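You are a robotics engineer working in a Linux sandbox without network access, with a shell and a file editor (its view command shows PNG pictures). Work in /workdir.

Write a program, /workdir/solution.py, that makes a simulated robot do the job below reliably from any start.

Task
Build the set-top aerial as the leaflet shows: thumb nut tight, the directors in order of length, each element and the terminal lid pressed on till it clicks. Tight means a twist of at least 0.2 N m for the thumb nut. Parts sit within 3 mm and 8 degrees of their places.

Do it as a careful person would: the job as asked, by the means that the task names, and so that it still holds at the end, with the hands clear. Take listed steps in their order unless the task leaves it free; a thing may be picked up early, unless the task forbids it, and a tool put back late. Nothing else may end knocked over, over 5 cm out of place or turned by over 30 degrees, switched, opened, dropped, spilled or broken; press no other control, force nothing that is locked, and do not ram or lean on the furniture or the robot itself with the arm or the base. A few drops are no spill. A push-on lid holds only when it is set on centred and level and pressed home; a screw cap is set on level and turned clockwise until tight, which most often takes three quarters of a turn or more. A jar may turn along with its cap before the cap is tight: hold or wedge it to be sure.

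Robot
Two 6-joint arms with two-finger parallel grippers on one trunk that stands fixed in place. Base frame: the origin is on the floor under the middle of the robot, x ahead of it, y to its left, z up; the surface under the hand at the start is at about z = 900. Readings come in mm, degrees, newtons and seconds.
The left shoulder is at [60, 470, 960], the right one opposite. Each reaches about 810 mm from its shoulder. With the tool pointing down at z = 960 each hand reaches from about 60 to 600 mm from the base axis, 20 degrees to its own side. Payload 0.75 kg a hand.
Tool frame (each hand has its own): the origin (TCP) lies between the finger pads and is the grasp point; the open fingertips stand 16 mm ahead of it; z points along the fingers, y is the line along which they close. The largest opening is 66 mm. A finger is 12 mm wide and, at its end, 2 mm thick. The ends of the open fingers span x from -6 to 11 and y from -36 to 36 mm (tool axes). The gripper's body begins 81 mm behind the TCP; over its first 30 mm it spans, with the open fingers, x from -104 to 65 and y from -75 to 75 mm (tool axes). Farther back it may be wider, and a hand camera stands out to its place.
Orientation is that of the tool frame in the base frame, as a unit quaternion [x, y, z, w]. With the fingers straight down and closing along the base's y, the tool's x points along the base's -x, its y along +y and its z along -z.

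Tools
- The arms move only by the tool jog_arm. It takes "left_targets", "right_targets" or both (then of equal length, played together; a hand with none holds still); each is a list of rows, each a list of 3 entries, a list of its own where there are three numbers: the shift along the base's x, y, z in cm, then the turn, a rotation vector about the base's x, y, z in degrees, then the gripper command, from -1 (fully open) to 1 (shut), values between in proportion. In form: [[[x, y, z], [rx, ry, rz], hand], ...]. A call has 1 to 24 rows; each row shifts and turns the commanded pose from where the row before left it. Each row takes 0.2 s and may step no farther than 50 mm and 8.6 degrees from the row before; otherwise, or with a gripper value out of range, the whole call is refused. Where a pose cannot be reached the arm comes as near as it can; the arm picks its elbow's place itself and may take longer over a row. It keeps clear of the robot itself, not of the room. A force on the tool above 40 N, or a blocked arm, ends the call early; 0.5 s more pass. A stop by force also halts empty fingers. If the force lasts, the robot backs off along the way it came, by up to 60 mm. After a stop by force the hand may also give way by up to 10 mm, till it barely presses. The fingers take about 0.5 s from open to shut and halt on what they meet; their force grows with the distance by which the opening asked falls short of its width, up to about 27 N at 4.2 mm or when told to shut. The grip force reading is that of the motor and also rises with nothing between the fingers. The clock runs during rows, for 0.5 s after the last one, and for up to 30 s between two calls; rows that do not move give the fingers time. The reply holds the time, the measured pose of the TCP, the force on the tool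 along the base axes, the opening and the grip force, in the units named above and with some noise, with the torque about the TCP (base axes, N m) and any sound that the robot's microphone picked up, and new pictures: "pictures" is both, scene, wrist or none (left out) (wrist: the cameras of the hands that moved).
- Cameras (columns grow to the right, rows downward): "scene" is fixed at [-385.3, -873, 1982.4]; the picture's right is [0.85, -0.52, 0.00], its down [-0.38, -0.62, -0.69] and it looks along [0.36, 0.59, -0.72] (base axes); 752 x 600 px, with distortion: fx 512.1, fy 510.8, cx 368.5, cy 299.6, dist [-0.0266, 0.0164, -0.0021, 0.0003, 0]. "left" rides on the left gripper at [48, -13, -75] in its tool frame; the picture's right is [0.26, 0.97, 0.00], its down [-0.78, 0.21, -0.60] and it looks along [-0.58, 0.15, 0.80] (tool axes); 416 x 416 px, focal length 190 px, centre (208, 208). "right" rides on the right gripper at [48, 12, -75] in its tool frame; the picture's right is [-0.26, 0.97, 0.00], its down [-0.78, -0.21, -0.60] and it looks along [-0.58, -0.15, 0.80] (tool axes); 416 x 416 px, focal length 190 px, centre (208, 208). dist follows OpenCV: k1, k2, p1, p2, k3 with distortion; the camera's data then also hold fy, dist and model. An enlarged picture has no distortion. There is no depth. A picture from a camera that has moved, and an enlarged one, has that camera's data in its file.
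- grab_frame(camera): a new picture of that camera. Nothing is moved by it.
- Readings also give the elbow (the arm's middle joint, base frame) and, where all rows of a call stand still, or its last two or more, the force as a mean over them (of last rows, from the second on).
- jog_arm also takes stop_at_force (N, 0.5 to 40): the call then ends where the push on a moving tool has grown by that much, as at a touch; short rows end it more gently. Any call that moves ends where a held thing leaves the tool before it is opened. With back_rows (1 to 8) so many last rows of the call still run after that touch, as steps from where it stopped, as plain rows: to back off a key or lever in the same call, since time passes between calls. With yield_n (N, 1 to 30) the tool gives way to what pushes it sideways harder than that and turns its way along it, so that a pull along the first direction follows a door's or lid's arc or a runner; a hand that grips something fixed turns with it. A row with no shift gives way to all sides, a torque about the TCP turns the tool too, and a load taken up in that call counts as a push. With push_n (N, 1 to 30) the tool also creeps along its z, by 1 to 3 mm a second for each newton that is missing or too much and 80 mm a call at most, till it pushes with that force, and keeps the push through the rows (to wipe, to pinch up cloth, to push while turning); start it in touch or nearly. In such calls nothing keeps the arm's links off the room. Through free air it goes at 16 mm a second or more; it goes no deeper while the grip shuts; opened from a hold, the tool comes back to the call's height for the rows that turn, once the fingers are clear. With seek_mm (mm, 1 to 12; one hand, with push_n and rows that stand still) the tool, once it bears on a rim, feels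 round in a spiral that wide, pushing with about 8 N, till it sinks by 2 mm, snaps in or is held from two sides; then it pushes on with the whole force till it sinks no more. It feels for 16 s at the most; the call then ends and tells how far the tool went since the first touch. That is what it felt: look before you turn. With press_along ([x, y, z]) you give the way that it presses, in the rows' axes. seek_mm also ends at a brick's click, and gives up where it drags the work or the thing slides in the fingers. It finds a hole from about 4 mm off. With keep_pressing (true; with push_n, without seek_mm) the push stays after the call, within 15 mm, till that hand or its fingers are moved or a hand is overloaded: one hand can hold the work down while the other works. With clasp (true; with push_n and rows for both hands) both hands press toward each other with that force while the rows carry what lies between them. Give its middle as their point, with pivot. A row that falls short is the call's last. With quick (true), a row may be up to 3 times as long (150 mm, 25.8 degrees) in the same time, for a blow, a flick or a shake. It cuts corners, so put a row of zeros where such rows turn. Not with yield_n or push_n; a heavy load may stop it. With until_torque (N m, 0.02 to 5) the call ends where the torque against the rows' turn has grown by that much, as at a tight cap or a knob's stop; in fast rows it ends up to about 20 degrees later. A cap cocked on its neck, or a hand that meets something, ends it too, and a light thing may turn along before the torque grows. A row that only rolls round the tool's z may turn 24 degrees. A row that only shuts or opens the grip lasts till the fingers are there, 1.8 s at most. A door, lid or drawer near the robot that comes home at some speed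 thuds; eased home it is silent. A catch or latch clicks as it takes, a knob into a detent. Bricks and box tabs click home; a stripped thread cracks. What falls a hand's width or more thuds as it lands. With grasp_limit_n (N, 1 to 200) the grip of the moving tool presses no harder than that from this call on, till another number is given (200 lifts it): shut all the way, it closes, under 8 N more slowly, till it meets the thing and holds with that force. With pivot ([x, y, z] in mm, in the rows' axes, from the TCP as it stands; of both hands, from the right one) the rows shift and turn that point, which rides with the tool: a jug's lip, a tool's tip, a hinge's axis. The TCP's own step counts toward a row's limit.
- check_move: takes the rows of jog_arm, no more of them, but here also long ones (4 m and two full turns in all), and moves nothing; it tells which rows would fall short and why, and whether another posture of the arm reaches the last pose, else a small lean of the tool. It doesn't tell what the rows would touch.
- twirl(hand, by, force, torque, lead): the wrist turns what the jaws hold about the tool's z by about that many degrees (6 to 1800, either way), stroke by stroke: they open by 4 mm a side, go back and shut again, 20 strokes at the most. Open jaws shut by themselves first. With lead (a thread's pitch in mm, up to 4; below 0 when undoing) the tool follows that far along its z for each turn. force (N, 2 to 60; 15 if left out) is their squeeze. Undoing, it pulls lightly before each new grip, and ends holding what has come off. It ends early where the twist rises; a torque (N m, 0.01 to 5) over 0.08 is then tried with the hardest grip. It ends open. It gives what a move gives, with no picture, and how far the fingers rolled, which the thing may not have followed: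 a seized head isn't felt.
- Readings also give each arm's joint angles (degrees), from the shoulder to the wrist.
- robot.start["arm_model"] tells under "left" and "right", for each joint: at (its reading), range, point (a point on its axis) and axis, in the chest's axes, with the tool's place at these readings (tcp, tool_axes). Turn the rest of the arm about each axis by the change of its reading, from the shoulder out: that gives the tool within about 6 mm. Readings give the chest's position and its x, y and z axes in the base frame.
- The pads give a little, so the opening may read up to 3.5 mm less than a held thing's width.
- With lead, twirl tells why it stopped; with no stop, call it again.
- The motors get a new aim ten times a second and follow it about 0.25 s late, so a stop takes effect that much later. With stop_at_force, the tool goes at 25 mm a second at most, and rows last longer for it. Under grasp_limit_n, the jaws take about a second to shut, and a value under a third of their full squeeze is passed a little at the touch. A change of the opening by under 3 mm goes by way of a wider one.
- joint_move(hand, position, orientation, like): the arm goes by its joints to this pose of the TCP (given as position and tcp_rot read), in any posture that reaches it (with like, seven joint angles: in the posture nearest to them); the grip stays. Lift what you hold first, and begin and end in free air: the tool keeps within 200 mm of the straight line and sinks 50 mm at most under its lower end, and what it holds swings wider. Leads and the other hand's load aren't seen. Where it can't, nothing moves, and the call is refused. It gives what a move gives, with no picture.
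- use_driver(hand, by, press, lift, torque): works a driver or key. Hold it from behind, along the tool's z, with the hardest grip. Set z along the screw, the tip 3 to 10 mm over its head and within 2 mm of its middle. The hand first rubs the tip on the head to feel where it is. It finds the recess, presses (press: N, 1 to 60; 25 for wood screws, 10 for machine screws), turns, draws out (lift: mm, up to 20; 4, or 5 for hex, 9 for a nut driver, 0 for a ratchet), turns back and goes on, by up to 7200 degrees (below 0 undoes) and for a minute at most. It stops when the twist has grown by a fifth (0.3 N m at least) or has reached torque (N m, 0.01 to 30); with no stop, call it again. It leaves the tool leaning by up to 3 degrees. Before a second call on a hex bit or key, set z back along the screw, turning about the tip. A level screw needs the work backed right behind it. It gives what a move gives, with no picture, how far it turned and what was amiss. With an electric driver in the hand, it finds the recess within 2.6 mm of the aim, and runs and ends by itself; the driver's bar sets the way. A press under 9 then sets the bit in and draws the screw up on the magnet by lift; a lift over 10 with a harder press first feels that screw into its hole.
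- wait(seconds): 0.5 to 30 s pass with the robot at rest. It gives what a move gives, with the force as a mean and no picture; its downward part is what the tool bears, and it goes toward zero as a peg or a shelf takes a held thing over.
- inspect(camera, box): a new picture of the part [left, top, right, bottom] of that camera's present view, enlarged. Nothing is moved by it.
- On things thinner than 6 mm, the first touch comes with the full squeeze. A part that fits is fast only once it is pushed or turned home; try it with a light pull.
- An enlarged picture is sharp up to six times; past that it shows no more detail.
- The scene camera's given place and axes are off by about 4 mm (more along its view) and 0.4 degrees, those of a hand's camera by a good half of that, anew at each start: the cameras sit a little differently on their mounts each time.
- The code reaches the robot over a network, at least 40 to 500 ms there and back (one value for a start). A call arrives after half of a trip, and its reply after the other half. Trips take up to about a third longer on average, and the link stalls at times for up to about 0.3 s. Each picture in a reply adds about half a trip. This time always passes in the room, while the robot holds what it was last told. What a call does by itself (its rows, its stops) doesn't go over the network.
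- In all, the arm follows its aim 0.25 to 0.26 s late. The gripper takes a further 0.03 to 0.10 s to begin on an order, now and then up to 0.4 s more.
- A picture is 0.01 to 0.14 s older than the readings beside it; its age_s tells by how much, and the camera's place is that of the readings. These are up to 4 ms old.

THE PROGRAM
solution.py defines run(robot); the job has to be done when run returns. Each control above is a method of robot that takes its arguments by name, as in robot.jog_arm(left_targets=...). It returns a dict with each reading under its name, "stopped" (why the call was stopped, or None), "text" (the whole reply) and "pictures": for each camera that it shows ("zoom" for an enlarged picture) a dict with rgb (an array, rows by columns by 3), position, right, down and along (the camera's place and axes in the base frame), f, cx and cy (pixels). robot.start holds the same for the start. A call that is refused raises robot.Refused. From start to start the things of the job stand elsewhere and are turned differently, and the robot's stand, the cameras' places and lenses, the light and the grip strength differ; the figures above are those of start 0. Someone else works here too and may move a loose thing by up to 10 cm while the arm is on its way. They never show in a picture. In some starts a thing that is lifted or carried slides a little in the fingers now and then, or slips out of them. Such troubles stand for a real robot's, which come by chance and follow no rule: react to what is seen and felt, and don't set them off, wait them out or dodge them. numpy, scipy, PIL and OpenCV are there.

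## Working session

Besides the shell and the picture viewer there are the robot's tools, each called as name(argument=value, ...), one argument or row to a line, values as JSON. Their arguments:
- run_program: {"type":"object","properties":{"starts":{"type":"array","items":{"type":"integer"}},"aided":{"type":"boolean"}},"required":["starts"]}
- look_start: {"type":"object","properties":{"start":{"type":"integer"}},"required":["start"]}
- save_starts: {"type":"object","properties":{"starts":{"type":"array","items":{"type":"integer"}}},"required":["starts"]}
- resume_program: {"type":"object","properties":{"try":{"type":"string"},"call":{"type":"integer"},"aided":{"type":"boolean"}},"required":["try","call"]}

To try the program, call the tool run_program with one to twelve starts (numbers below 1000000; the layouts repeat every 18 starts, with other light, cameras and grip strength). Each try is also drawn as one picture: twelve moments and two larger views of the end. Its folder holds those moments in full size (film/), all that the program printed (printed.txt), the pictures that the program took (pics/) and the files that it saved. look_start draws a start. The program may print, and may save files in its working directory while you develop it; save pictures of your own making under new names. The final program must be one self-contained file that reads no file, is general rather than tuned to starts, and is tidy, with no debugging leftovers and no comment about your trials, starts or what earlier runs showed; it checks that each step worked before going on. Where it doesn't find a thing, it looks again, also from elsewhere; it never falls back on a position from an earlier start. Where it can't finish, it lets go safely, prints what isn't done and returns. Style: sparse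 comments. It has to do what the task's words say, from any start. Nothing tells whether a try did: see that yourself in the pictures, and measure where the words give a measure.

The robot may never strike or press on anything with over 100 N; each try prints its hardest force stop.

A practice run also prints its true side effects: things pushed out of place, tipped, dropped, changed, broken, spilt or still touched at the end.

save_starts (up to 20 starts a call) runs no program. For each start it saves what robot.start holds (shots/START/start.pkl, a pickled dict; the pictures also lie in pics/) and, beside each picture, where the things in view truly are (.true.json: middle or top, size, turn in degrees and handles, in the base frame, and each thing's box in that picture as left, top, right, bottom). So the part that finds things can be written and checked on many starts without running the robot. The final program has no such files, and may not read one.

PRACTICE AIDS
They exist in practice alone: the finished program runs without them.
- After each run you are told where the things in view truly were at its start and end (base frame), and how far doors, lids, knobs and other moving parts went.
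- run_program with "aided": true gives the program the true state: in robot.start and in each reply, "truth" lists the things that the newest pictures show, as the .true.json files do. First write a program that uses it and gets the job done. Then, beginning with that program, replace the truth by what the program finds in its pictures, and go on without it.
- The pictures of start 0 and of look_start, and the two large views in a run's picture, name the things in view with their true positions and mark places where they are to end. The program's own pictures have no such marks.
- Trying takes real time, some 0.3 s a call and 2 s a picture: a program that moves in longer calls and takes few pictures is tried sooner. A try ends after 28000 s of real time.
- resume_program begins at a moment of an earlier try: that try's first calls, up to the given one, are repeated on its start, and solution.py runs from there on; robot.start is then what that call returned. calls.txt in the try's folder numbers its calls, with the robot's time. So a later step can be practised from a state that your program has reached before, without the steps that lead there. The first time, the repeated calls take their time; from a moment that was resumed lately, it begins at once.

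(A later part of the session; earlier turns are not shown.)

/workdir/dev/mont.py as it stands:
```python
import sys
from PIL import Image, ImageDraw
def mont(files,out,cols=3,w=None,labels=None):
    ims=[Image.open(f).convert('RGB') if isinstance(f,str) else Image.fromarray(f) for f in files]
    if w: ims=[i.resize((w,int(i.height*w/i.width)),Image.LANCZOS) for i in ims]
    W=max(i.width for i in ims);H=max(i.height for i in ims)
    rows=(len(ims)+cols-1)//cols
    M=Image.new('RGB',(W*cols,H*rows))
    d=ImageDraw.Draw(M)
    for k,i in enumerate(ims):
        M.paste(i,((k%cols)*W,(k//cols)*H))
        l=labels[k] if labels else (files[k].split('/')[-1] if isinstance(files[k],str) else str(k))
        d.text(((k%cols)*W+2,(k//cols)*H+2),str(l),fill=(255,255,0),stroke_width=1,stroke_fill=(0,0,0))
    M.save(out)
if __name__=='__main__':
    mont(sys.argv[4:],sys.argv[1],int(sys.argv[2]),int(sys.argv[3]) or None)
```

```bash
cd /workdir; cat > dev/base0.py <<'E'
import numpy as np, pickle, time, os, cv2
from scipy.spatial.transform import Rotation as Ro
def rot(v): return Ro.from_rotvec(np.asarray(v,float),degrees=True).as_matrix()
def rvec(R): return Ro.from_matrix(R).as_rotvec(degrees=True)
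def pose(p=(0,0,0),R=None):
    T=np.eye(4); T[:3,3]=p
    if R is not None: T[:3,:3]=R
    return T
inv=np.linalg.inv
def unit(v): v=np.asarray(v,float); return v/np.linalg.norm(v)
DOWN=np.diag([-1.,1,-1])
def down(yaw,pitch=0): return rot([0,0,yaw])@DOWN@rot([0,pitch,0])
class Rec:
    def __init__(s,robot):
        s.r=robot; s.n=0; s.last=dict(robot.start); s.log=open('log.txt','w'); os.makedirs('rec',exist_ok=True); s.t0=time.time()
        s.start=robot.start; s.Refused=robot.Refused; s.tag=''
    def P(s,*a): print(*a,file=s.log,flush=True)
    def __getattr__(s,name):
        def f(**k):
            t=time.time()
            r=getattr(s.r,name)(**k); s.n+=1
            s.last.update({a:b for a,b in r.items() if a!='pictures'})
            for cam,p in (r.get('pictures') or {}).items():
                d={a:b for a,b in p.items() if a!='rgb'}; d['cam']=k.get('camera',cam); d['state']={a:b for a,b in s.last.items() if a not in('pictures','text','arm_model')}; d['tag']=s.tag
                cv2.imwrite(f'rec/{s.n:04d}_{d["cam"]}.png',p['rgb'][...,::-1]); pickle.dump(d,open(f'rec/{s.n:04d}_{d["cam"]}.pkl','wb'))
            extra=[l for l in r['text'].split('\n') if not l.startswith(('left_','right_','chest','time','left joints','right joints')) and 'times;' not in l]
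            s.P(s.n,name,s.tag,'rt %.1f'%(time.time()-t),'t',s.last['time'],r.get('stopped') or '',extra or '')
            return r
        return f
class Arm:
    def __init__(s,rb,h):
        s.rb=rb; s.h=h; s.cmd=s.read(); s.g=1-s.rb.last[h+'_width']/33 if s.rb.last[h+'_gripper_force']<3 else 1; s.g=float(np.clip(s.g,-1,1))
    def read(s):
        r=s.rb.last; return pose(r[s.h+'_position'],Ro.from_quat(r[s.h+'_tcp_rot']).as_matrix())
    def go(s,T,step=40,g=None,**k):
        if g is not None: s.g=1-g/33
        d=T[:3,3]-s.cmd[:3,3]; w=rvec(T[:3,:3]@s.cmd[:3,:3].T)
        n=int(max(1,np.ceil(np.linalg.norm(d)/step),np.ceil(np.linalg.norm(w)/8)))
        left=n
        while left:
            m=min(24,left); left-=m
            r=s.rb.jog_arm(**{s.h+'_targets':[[list(d/n/10),list(w/n),s.g]]*m},**k)
            if r['stopped']: s.cmd=s.read(); s.show(); return r
        s.cmd=T.copy(); s.show(); return r
    def show(s):
        r=s.rb.last;h=s.h
        s.rb.P('    ',h,r[h+'_position'],'err',np.round(s.read()[:3,3]-s.cmd[:3,3],1),np.round(rvec(s.read()[:3,:3]@s.cmd[:3,:3].T),1),'F',r[h+'_contact_force'],'w',r[h+'_width'],r[h+'_gripper_force'],r[h+'_joint angles'])
    def by(s,d,**k): return s.go(pose(d)@s.cmd,**k)
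    def grip(s,w,**k): return s.go(s.cmd,g=w,**k)
    def zoom(s,z=1,c=(208,208)):
        hw=208/z; c=np.clip(c,hw,416-hw)
        return s.rb.inspect(camera=s.h,box=[float(c[0]-hw),float(c[1]-hw),float(c[0]+hw),float(c[1]+hw)])['pictures']['zoom']
def proj(p,X):
    X=np.asarray(X,float)-p['position']; z=X@p['along']
    return np.stack([p['cx']+p['f']*(X@p['right'])/z,p['cy']+p['f']*(X@p['down'])/z],-1)
E
cat > solution.py <<'E'
import sys; sys.path.insert(0,'/workdir/dev')
from base0 import *
def run(robot):
    rb=Rec(robot); L=Arm(rb,'left'); R=Arm(rb,'right')
    rb.P(time.ctime())
    T={t['name']+(str(int(t['size'][1])) if t['name']=='director' else ''):t for t in robot.start['truth']}
    def view(a,P,yaw,pitch,dist,z,tag):
        rb.tag=tag
        Rm=down(yaw,pitch); sg=1 if a.h=='right' else -1
        cam=np.array([48,12*sg,-75])+dist*np.array([-.58,-.15*sg,.8])
        p=np.array(P)-Rm@cam
        if abs(rvec(Rm@a.cmd[:3,:3].T)[2])>150: a.go(pose(a.cmd[:3,3],down(0)))
        a.go(pose([*a.cmd[:2,3],max(1070,p[2])],a.cmd[:3,:3])); a.go(pose([*p[:2],max(1070,p[2])],Rm)); a.go(pose(p,Rm))
        im=a.zoom(1); a.zoom(z)
    c=lambda n:np.array(T[n]['centre'])
    L.go(pose([300,250,1100],down(0)))
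    for yaw in (0,70,-70): view(R,c('mast')+[0,0,35],yaw,0,170,3,'mast')
    view(R,c('mast'),0,-25,200,2.2,'mast')
    view(R,c('thumb nut'),0,0,150,5,'nut')
    for yaw in (0,70): view(R,c('dipole'),yaw,0,210,4,'dipole')
    for yaw in (0,70): view(R,c('reflector'),yaw,-10,200,3,'refl')
    view(R,c('terminal lid'),0,0,230,5,'lid')
    view(R,c('aerial foot'),40,-10,240,1.5,'foot')
    view(R,c('aerial foot')+[0,30,20],40,-10,200,4,'foot')
    b=c('boom')
    view(R,b+[0,-200,0],0,10,150,3,'boom')
    view(R,b+[0,-100,0],0,20,200,1.5,'boom')
    view(R,b+[0,50,0],0,0,200,1.5,'boom')
    R.go(pose([300,-300,1100],down(0)))
    view(L,b+[0,200,0],0,0,150,3,'boom')
    view(L,c('director188'),0,0,150,5,'dir')
    view(L,c('director188'),-70,-10,150,5,'dir')
    view(L,c('director179'),-90,-25,150,5,'dir')
    rb.P(time.ctime())
E
```

```text
(no output)
```

run_program(
  starts=[0,10,16],
  aided=true,
)

```text
start 0: the program ran to its end; ended at 94 s after 97 calls; force stops 0; side effects: none; picture: runs/004_start0/film.png
truly, at the start (base frame, mm): aerial foot middle [491.0, -126.0, 923.0], turned -93.0 degrees; mast middle [380.0, -294.0, 963.0], turned 172.0 degrees; boom middle [275.0, -155.0, 907.0], turned -90.0 degrees; thumb nut middle [405.0, -381.0, 907.0], turned 74.0 degrees; reflector middle [405.0, -600.0, 954.0], turned -90.0 degrees; dipole middle [482.0, -547.0, 923.0], turned -95.0 degrees; director middle [425.0, 161.0, 926.0], turned -86.0 degrees; director middle [417.0, 269.0, 926.0], turned -86.0 degrees; director middle [484.0, 90.0, 919.0], turned -85.0 degrees; director middle [422.0, 197.0, 926.0], turned -86.0 degrees; director middle [281.0, 69.0, 926.0], turned 3.0 degrees; director middle [420.0, 233.0,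 926.0], turned -86.0 degrees; director middle [243.0, 50.0, 911.0], turned -177.0 degrees; terminal lid middle [397.0, -667.0, 908.0], turned 173.0 degrees; director board middle [425.0, 161.0, 912.0], turned -86.0 degrees; fittings board middle [405.0, -520.0, 915.0], turned -90.0 degrees
truly, at the end (base frame, mm): aerial foot middle [491.0, -126.0, 923.0], turned -93.0 degrees; mast middle [380.0, -294.0, 963.0], turned 172.0 degrees; boom middle [275.0, -155.0, 907.0], turned -90.0 degrees; thumb nut middle [405.0, -381.0, 907.0], turned 74.0 degrees; reflector middle [405.0, -600.0, 954.0], turned -90.0 degrees; dipole middle [482.0, -547.0, 923.0], turned -95.0 degrees; director middle [425.0, 161.0, 926.0], turned -86.0 degrees; director middle [417.0, 269.0, 926.0], turned -86.0 degrees; director middle [484.0, 90.0, 919.0], turned -85.0 degrees; director middle [422.0, 197.0, 926.0], turned -86.0 degrees; director middle [281.0, 69.0, 926.0], turned 3.0 degrees; director middle [420.0, 233.0, 926.0], turned -86.0 degrees; director middle [243.0, 50.0, 911.0], turned -177.0 degrees; terminal lid middle [397.0, -667.0, 908.0], turned 173.0 degrees; director board middle [425.0, 161.0, 912.0], turned -86.0 degrees; flat screwdriver middle [677.0, 237.0, 912.0], turned 32.0 degrees

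start 10: the program ran to its end; ended at 99 s after 97 calls; force stops 0; side effects: none; picture: runs/004_start10/film.png
truly, at the start (base frame, mm): aerial foot middle [478.0, -240.0, 923.0], turned -73.0 degrees; mast middle [288.0, -651.0, 963.0], turned 176.0 degrees; boom middle [275.0, -155.0, 907.0], turned -90.0 degrees; thumb nut middle [361.0, -435.0, 915.0], turned -146.0 degrees; reflector middle [405.0, -600.0, 954.0], turned -90.0 degrees; dipole middle [405.0, -540.0, 930.0], turned -90.0 degrees; director middle [420.0, 170.0, 926.0], turned -90.0 degrees; director middle [420.0, 278.0, 926.0], turned -90.0 degrees; director middle [499.0, 117.0, 919.0], turned 100.0 degrees; director middle [377.0, 361.0, 911.0], turned 95.0 degrees; director middle [296.0, -6.0, 911.0], turned -114.0 degrees; director middle [420.0, 242.0, 926.0], turned -90.0 degrees; director middle [434.0, 1.0, 911.0], turned 37.0 degrees; terminal lid middle [329.0, -293.0, 908.0], turned -76.0 degrees; director board middle [420.0, 170.0, 912.0], turned -90.0 degrees; fittings board middle [405.0, -520.0, 915.0], turned -90.0 degrees
truly, at the end (base frame, mm): aerial foot middle [478.0, -240.0, 923.0], turned -73.0 degrees; mast middle [288.0, -651.0, 963.0], turned 176.0 degrees; boom middle [275.0, -155.0, 907.0], turned -90.0 degrees; thumb nut middle [361.0, -435.0, 915.0], turned -146.0 degrees; reflector middle [405.0, -600.0, 954.0], turned -90.0 degrees; dipole middle [405.0, -540.0, 930.0], turned -90.0 degrees; director middle [420.0, 170.0, 926.0], turned -90.0 degrees; director middle [420.0, 278.0, 926.0], turned -90.0 degrees; director middle [499.0, 117.0, 919.0], turned 100.0 degrees; director middle [377.0, 361.0, 911.0], turned 95.0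 degrees; director middle [296.0, -6.0, 911.0], turned -114.0 degrees; director middle [420.0, 242.0, 926.0], turned -90.0 degrees; director middle [434.0, 1.0, 911.0], turned 37.0 degrees; terminal lid middle [329.0, -293.0, 908.0], turned -76.0 degrees; director board middle [420.0, 170.0, 912.0], turned -90.0 degrees; flat screwdriver middle [677.0, 237.0, 912.0], turned 32.0 degrees

start 16: the program ran to its end; ended at 100 s after 97 calls; force stops 0; side effects: none; picture: runs/004_start16/film.png
truly, at the start (base frame, mm): aerial foot middle [483.0, -37.0, 923.0], turned -70.0 degrees; mast middle [426.0, -573.0, 963.0], turned 41.0 degrees; boom middle [272.0, -50.0, 907.0], turned -91.0 degrees; thumb nut middle [354.0, -536.0, 907.0], turned 6.0 degrees; reflector middle [405.0, -500.0, 954.0], turned -90.0 degrees; dipole middle [303.0, -175.0, 916.0], turned 1.0 degrees; director middle [420.0, 270.0, 926.0], turned -90.0 degrees; director middle [420.0, 378.0, 926.0], turned -90.0 degrees; director middle [307.0, 83.0, 911.0], turned 2.0 degrees; director middle [378.0, 460.0, 911.0], turned 94.0 degrees; director middle [420.0, 162.0, 926.0], turned -90.0 degrees; director middle [420.0, 342.0, 926.0], turned -90.0 degrees; director middle [420.0, 234.0, 926.0], turned -90.0 degrees; terminal lid middle [386.0, -232.0, 908.0], turned -172.0 degrees; director board middle [420.0, 270.0, 912.0], turned -90.0 degrees; flat screwdriver middle [677.0, 337.0, 912.0], turned 32.0 degrees
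truly, at the end (base frame, mm): aerial foot middle [483.0, -37.0, 923.0], turned -70.0 degrees; mast middle [426.0, -573.0, 963.0], turned 41.0 degrees; boom middle [272.0, -50.0, 907.0], turned -91.0 degrees; thumb nut middle [354.0, -536.0, 907.0], turned 6.0 degrees; reflector middle [405.0, -500.0, 954.0], turned -88.0 degrees; dipole middle [303.0, -175.0, 916.0], turned 1.0 degrees; director middle [420.0, 270.0, 926.0], turned -90.0 degrees; director middle [420.0, 378.0, 926.0], turned -90.0 degrees; director middle [307.0, 83.0, 911.0], turned 2.0 degrees; director middle [378.0, 460.0, 911.0], turned 94.0 degrees; director middle [420.0, 162.0, 926.0], turned -90.0 degrees; director middle [420.0, 342.0, 926.0], turned -90.0 degrees; director middle [420.0, 234.0, 926.0], turned -90.0 degrees; terminal lid middle [386.0, -232.0, 908.0], turned -172.0 degrees; director board middle [420.0, 270.0, 912.0], turned -90.0 degrees; fittings board middle [405.0, -420.0, 915.0], turned -90.0 degrees
```

```bash
cd /workdir; ls runs; for f in runs/00[456]*/log.txt; do head -1 $f; tail -1 $f; done; head -30 runs/004*/log.txt | cut -c1-200; grep -h "short\|force" runs/00[456]*/log.txt | cut -c1-250 | head
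```

```text
002_start0
003_start0
004_start0
004_start10
004_start16
Tue Dec 22 15:34:07 2026
Tue Dec 22 15:35:31 2026
Tue Dec 22 15:33:59 2026
Tue Dec 22 15:35:30 2026
Tue Dec 22 15:34:11 2026
Tue Dec 22 15:35:42 2026
==> runs/004_start0/log.txt <==
Tue Dec 22 15:34:07 2026
1 jog_arm  rt 1.5 t 1.6  
     left [301.4, 246.7, 1101.9] err [ 1.4 -3.3  1.9] [0.1 0.5 0.2] F [5.7, -4.3, 4.5] w 65.9 0.0 [42.7, -5.1, 0.0, 88.0, 0.2, 97.5, 42.8]
2 jog_arm mast rt 0.9 t 2.7  
     right [296.7, -192.3, 1067.7] err [ 0.3  0.3 -2.3] [-0.5  0.5 -0. ] F [5.4, 5.0, 1.9] w 66.1 0.0 [49.5, 2.0, 0.0, 86.1, 0.0, 93.4, 49.4]
3 jog_arm mast rt 1.1 t 3.9  
     right [328.6, -280.1, 1068.7] err [-0.8  0.4 -1.3] [-0.3  0.3  0.1] F [4.8, 3.9, 3.2] w 66.1 0.1 [35.2, -5.5, 0.0, 94.7, 0.0, 91.3, 35.1]
4 jog_arm mast rt 0.7 t 4.8  
     right [328.5, -280.4, 1058.2] err [-0.9  0.1 -0.8] [-0.3  0.3  0.2] F [4.9, 4.3, 2.1] w 66.1 0.0 [35.2, -5.5, 0.0, 96.7, 0.0, 89.3, 35.0]
5 inspect mast rt 0.7 t 4.8  
6 inspect mast rt 1.4 t 4.8  
7 jog_arm mast rt 1.3 t 6.1  
     right [327.7, -281.5, 1065.2] err [-1.7 -1.  -4.8] [-0.5  0.7  0.2] F [-0.7, 0.5, -3.0] w 66.1 0.0 [35.1, -5.5, 0.0, 95.4, 0.0, 91.0, 34.9]
8 jog_arm mast rt 2.1 t 8.6  
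     right [351.7, -335.4, 1069.2] err [ 1.7  1.5 -0.8] [ 0.3  1.5 -0.1] F [5.3, 2.6, 2.2] w 66.1 0.0 [24.2, -6.4, 0.0, 95.7, 0.9, 92.0, -45.7]
9 jog_arm mast rt 0.7 t 9.4  
     right [351.4, -336.1, 1059.5] err [1.4 0.8 0.5] [ 0.3  1.8 -0. ] F [4.0, 2.4, 1.9] w 66.1 0.0 [24.1, -6.4, 0.0, 97.5, 0.9, 90.4, -46.0]
10 inspect mast rt 0.5 t 9.4  
11 inspect mast rt 0.5 t 9.4  
12 jog_arm mast rt 0.7 t 10.7  
     right [350.3, -336.6, 1066.8] err [ 0.3  0.3 -3.2] [ 0.1  1.9 -0. ] F [-1.4, -0.4, -2.2] w 66.1 0.1 [24.1, -6.5, 0.0, 96.2, 0.9, 92.0, -46.0]
13 jog_arm mast rt 3.1 t 15.0  
     right [374.2, -244.4, 1070.2] err [-1.2 -2.6  0.2] [-0.7 -0.2  0.1] F [-4.4, -3.4, -3.6] w 66.1 0.1 [36.0, 5.5, 0.0, 81.3, -0.6, 93.4, 105.8]
14 jog_arm mast rt 0.7 t 15.8  
     right [374.8, -243.5, 1061.5] err [-0.6 -1.7  2.5] [-0.6 -0.3  0.1] F [2.3, 1.8, 3.4] w 66.1 0.0 [36.1, 5.5, 0.0, 82.9, -0.6, 91.6, 105.9]
15 inspect mast rt 0.9 t 15.8  
16 inspect mast rt 0.5 t 15.8  
17 jog_arm mast rt 0.7 t 17.1  
     right [373.9, -244.0, 1069.4] err [-1.5 -2.2 -0.6] [-0.7 -0.2  0.1] F [-4.7, -2.9, -2.3] w 66.1 0.0 [36.1, 5.5, 0.0, 81.4, -0.6, 93.3, 105.9]
18 jog_arm mast rt 2.1 t 19.8  

==> runs/004_start10/log.txt <==
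Tue Dec 22 15:33:59 2026
1 jog_arm  rt 1.2 t 1.7  
     left [300.1, 250.0, 1100.6] err [0.1 0.  0.6] [0.1 0.5 0.1] F [5.4, -5.3, 3.9] w 65.8 0.0 [42.4, -5.7, 0.0, 88.8, 0.3, 97.4, 42.5]
2 jog_arm mast rt 1.0 t 3.0  
     right [294.7, -195.6, 1067.8] err [ 0.5  0.5 -2.2] [-0.6  0.5  0.1] F [4.6, 5.3, 2.7] w 66.1 0.0 [49.5, 1.2, 0.0, 87.1, 0.0, 93.1, 49.2]
3 jog_arm mast rt 2.3 t 6.1  
     right [234.2, -634.7, 1070.7] err [-3.2  2.8  0.7] [ 1.5  0.6 -0.1] F [-2.0, 2.1, -3.2] w 66.1 0.1 [-44.0, -21.6, 0.0, 109.8, 0.7, 93.4, -43.9]
4 jog_arm mast rt 1.5 t 7.0  
     right [237.1, -637.7, 1064.7] err [-0.3 -0.2  5.7] [ 0.9  0.  -0.1] F [1.4, -0.4, 3.1] w 66.1 0.0 [-44.0, -21.3, 0.0, 110.7, 0.7, 91.3, -43.9]
5 inspect mast rt 1.0 t 7.0  
6 inspect mast rt 0.8 t 7.0  
7 jog_arm mast rt 0.8 t 8.5  
     right [236.1, -636.6, 1071.1] err [-1.3  0.9  1.1] [ 1.3  0.3 -0.1] F [-1.4, 2.2, -3.2] w 66.1 0.1 [-44.0, -21.3, 0.0, 109.4, 0.7, 93.0, -43.9]
8 jog_arm mast rt 2.4 t 10.9  
     right [256.7, -692.2, 1069.9] err [-1.3  1.7 -0.1] [ 1.6  1.3 -0.2] F [-3.4, 3.1, -2.6] w 66.1 0.1 [-48.5, -10.5, 0.0, 99.7, 0.0, 92.8, -118.4]
9 jog_arm mast rt 0.7 t 11.8  
     right [258.5, -694.3, 1063.2] err [ 0.5 -0.4  4.2] [ 1.1  0.9 -0.1] F [1.0, -0.7, 3.4] w 66.1 0.1 [-48.5, -10.4, 0.0, 100.9, 0.0, 90.8, -118.5]
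10 inspect mast rt 1.2 t 11.8  
11 inspect mast rt 0.6 t 11.8  
12 jog_arm mast rt 0.7 t 13.2  
     right [257.4, -694.0, 1069.9] err [-0.6 -0.1 -0.1] [1.3 1.1 0. ] F [-3.1, 3.6, -3.0] w 66.1 0.1 [-48.6, -10.3, 0.0, 99.6, 0.0, 92.5, -118.6]
13 jog_arm mast rt 2.8 t 17.5  
     right [283.6, -601.7, 1071.8] err [ 0.2 -2.9  1.8] [ 0.2 -0.1  0.2] F [4.1, -2.3, 2.0] w 66.1 0.0 [-30.7, -18.8, 0.0, 107.2, 0.3, 91.6, 39.0]
14 jog_arm mast rt 1.2 t 18.4  
     right [283.2, -601.1, 1060.5] err [-0.2 -2.3  1.5] [0.3 0.1 0.2] F [3.6, -2.5, 3.5] w 66.1 0.0 [-30.6, -18.8, 0.0, 109.4, 0.3, 89.6, 39.1]
15 inspect mast rt 0.8 t 18.4  
16 inspect mast rt 0.5 t 18.4  
17 jog_arm mast rt 0.7 t 19.8  
     right [282.3, -600.1, 1067.1] err [-1.1 -1.3 -2.9] [0.5 0.3 0.2] F [0.3, -0.4, -3.8] w 66.1 0.2 [-30.6, -18.9, 0.0, 108.1, 0.3, 91.2, 39.2]
18 jog_arm mast rt 2.2 t 22.7  

==> runs/004_start16/log.txt <==
Tue Dec 22 15:34:11 2026
1 jog_arm  rt 0.9 t 1.2  
     left [301.3, 248.7, 1100.8] err [ 1.3 -1.3  0.8] [0.2 0.3 0.2] F [4.3, -4.1, 1.7] w 65.8 0.1 [42.5, -5.4, 0.0, 88.5, 0.1, 97.4, 42.6]
2 jog_arm mast rt 0.8 t 2.3  
     right [280.1, -72.0, 1064.6] err [ 1.   1.9 -5.4] [-0.9  0.6  0.1] F [5.1, 9.0, 3.3] w 66.1 0.1 [61.0, 21.5, 0.0, 59.5, 0.1, 101.0, 60.7]
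3 jog_arm mast rt 2.4 t 5.6  
     right [372.2, -561.0, 1071.6] err [-3.2 -1.5  1.6] [1.  0.3 0. ] F [-4.9, 0.5, -4.3] w 66.1 0.1 [-16.8, -6.0, 0.0, 94.7, 0.9, 92.1, -16.7]
4 jog_arm mast rt 0.9 t 6.5  
     right [374.2, -561.6, 1064.8] err [-1.2 -2.1  5.8] [1.  0.1 0.1] F [2.7, 0.3, 3.1] w 66.1 0.0 [-16.8, -5.9, 0.0, 95.9, 0.9, 90.4, -16.9]
5 inspect mast rt 0.7 t 6.5  
6 inspect mast rt 1.0 t 6.5  
7 jog_arm mast rt 0.8 t 8.0  
     right [373.1, -561.1, 1071.5] err [-2.3 -1.6  1.5] [1.  0.3 0.1] F [-5.7, 1.8, -3.6] w 66.1 0.1 [-16.8, -5.9, 0.0, 94.6, 0.9, 92.0, -16.9]
8 jog_arm mast rt 2.3 t 10.5  
     right [393.1, -617.5, 1072.5] err [-2.9 -1.6  2.5] [ 1.5  1.6 -0.2] F [-6.4, 3.6, -4.1] w 66.0 0.0 [-24.2, 2.4, 0.0, 84.8, 0.6, 94.9, -93.9]
9 jog_arm mast rt 1.1 t 11.4  
     right [394.8, -618.2, 1066.8] err [-1.2 -2.3  7.8] [ 1.3  1.2 -0.2] F [1.0, -0.6, 2.9] w 66.0 0.1 [-24.2, 2.4, 0.0, 85.9, 0.6, 93.4, -94.0]
10 inspect mast rt 1.3 t 11.4  
11 inspect mast rt 0.9 t 11.4  
12 jog_arm mast rt 1.1 t 12.9  
     right [393.5, -617.8, 1072.8] err [-2.5 -1.9  2.8] [ 1.5  1.7 -0.2] F [-6.1, 2.6, -4.4] w 66.0 0.1 [-24.2, 2.5, 0.0, 84.6, 0.6, 95.1, -94.0]
13 jog_arm mast rt 3.7 t 17.1  
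     right [420.7, -523.4, 1069.4] err [-0.7 -2.6 -0.6] [ 0.3  0.4 -0. ] F [1.7, -0.7, -0.2] w 66.1 0.1 [-8.5, 1.3, 0.0, 86.6, 0.2, 92.5, 61.4]
14 jog_arm mast rt 1.0 t 18.0  
     right [422.3, -522.8, 1061.8] err [ 0.9 -2.   2.8] [ 0.2  0.  -0. ] F [5.5, 0.0, 2.5] w 66.1 0.1 [-8.4, 1.3, 0.0, 88.1, 0.2, 90.6, 61.6]
15 inspect mast rt 0.4 t 18.0  
16 inspect mast rt 0.5 t 18.0  
17 jog_arm mast rt 0.6 t 19.5  
     right [420.8, -522.7, 1067.6] err [-0.6 -1.9 -2.4] [0.2 0.5 0. ] F [-1.7, -0.5, -4.1] w 66.1 0.2 [-8.4, 1.3, 0.0, 87.0, 0.2, 92.2, 61.6]
18 jog_arm mast rt 1.5 t 22.3  
```

```bash
cd /workdir; python3 - <<'E'
import sys,glob; sys.path.insert(0,'dev')
from mont import mont
f=sorted(glob.glob('runs/004_start0/rec/*.png'))
mont(f[1::2],'tmp/m.png',5,None)
mont(f[0::2],'tmp/m2.png',5,None)
E
```

```text
(no output)
```

View /workdir/tmp/m.png

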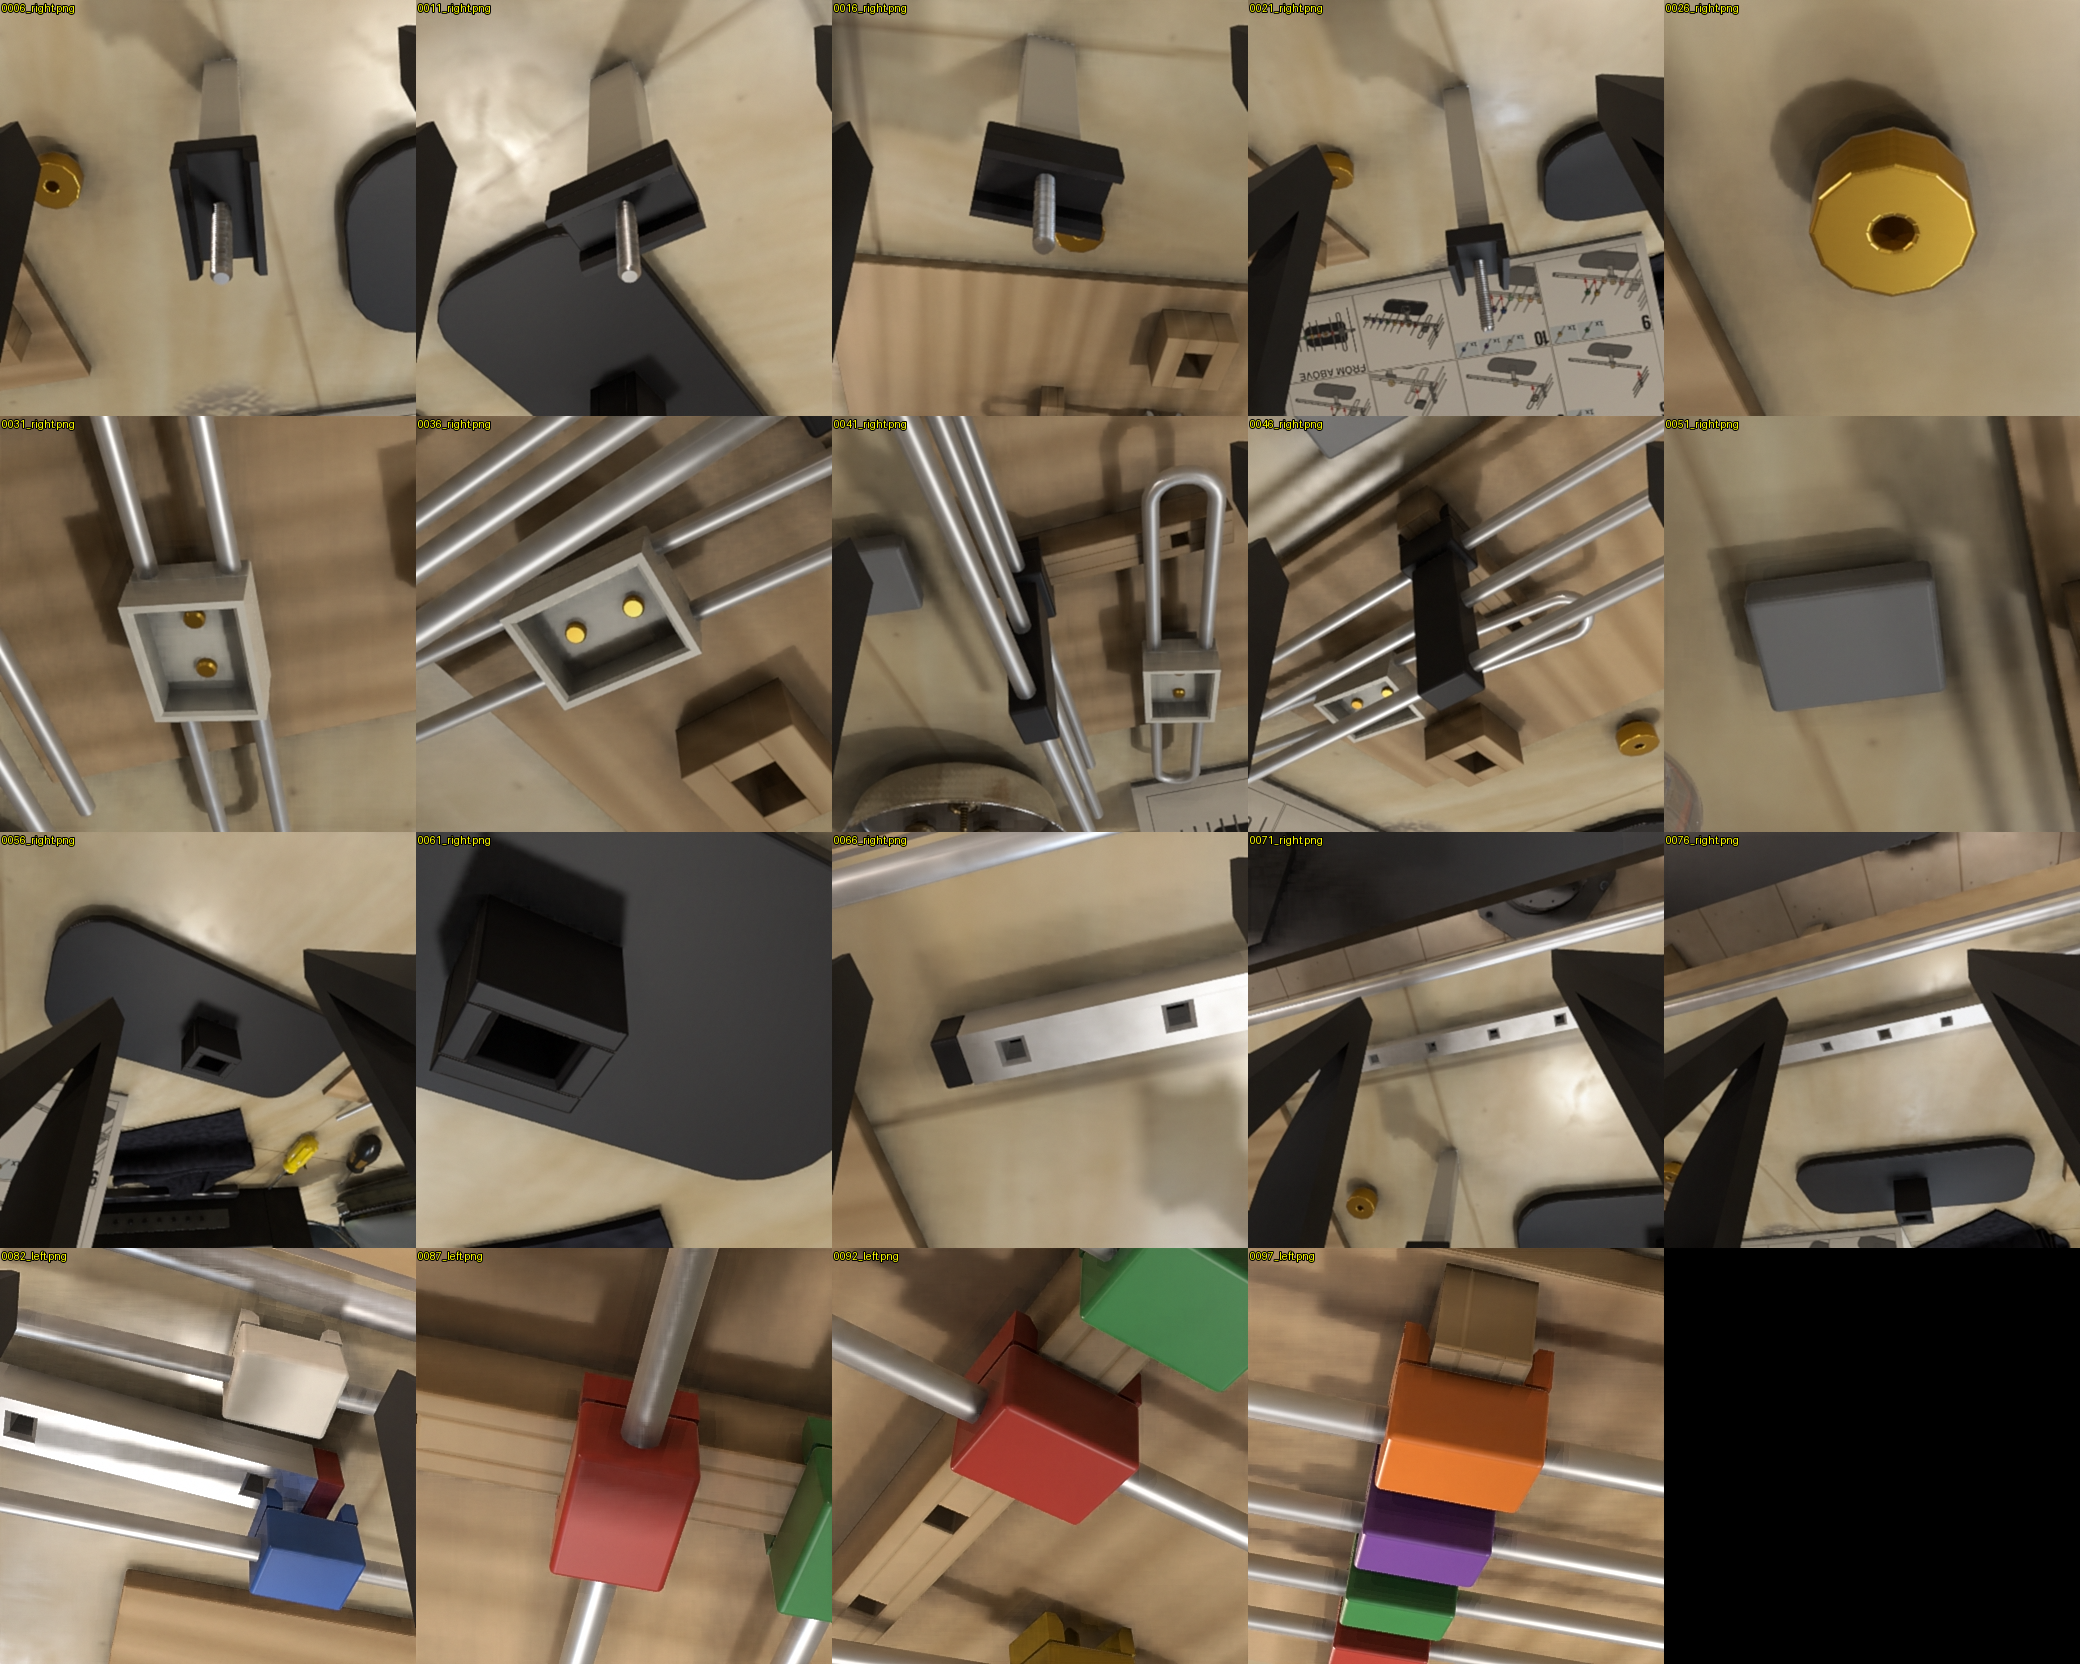

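View /workdir/tmp/m2.png

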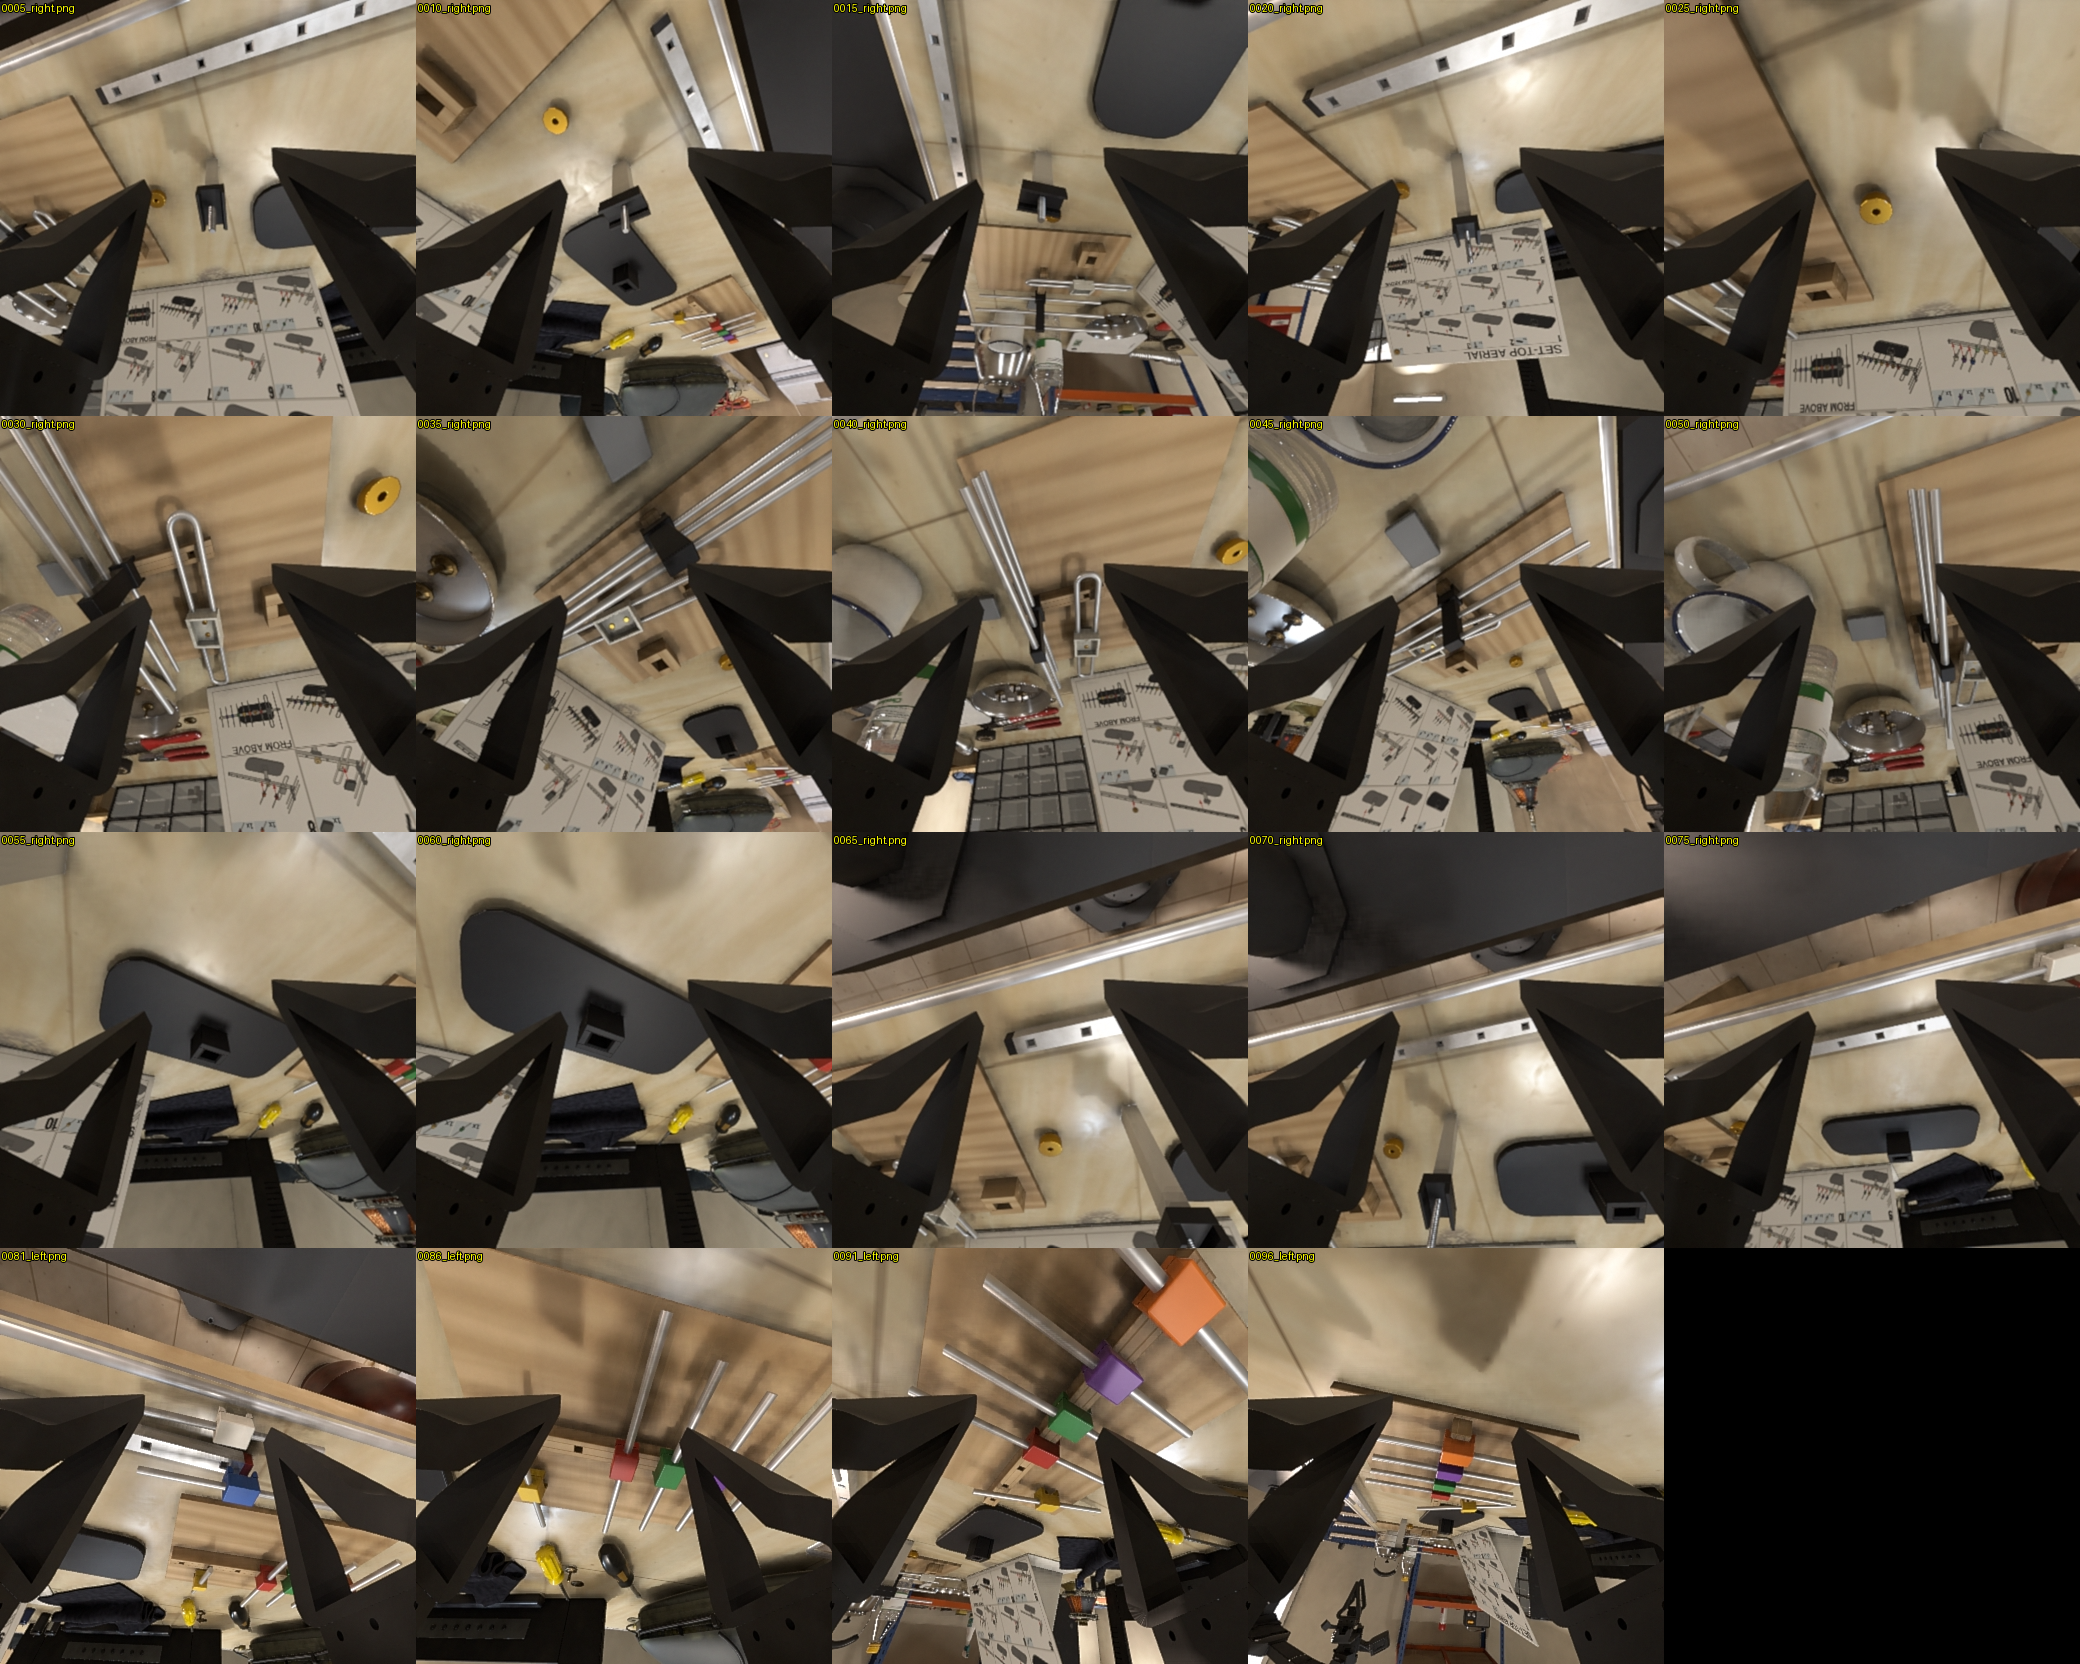

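```bash
cd /workdir; cat > solution.py <<'E'
import sys; sys.path.insert(0,'/workdir/dev')
from base0 import *
def run(robot):
    rb=Rec(robot); L=Arm(rb,'left'); R=Arm(rb,'right')
    T={t['name']+(str(int(t['size'][1])) if t['name']=='director' else ''):t for t in robot.start['truth']}
    rng=np.random.default_rng(1)
    c=lambda n:np.array(T[n]['centre'])
    rb.tag='cal'
    L.go(pose([250,470,1150],down(0))); R.go(pose([250,-470,1150],down(0)))
    sc=robot.start['pictures']['scene']
    for dy in (-300,-100,100,300):
        u=proj(sc,[c('boom')[0]+150,c('boom')[1]+dy,900]); rb.inspect(camera='scene',box=[u[0]-70,u[1]-56,u[0]+70,u[1]+56])
    for a,sg in((R,-1),(L,1)):
        for i in range(45):
            s=i/44
            y=sg*(480-420*s)+rng.uniform(-30,30); x=rng.uniform(280,430-100*s); z=rng.uniform(1090,1130)
            yaw=-sg*25*(0.3+s)+rng.uniform(-50,50)
            a.go(pose([x,y,z],down(yaw,rng.uniform(-20,15))@rot([rng.uniform(-12,12),0,0])))
            a.zoom(1)
        if sg<0:
            rb.tag='leaf'
            a.go(pose([c('reflector')[0]-20,c('reflector')[1]+200,1100],down(0,-35)))
            a.zoom(1)
            for u in (170,230):
                for v in (130,190,250): a.zoom(6,(u,v))
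            rb.tag='cal'
        a.go(pose([250,sg*470,1150],down(0)))
E
```

```text
(no output)
```

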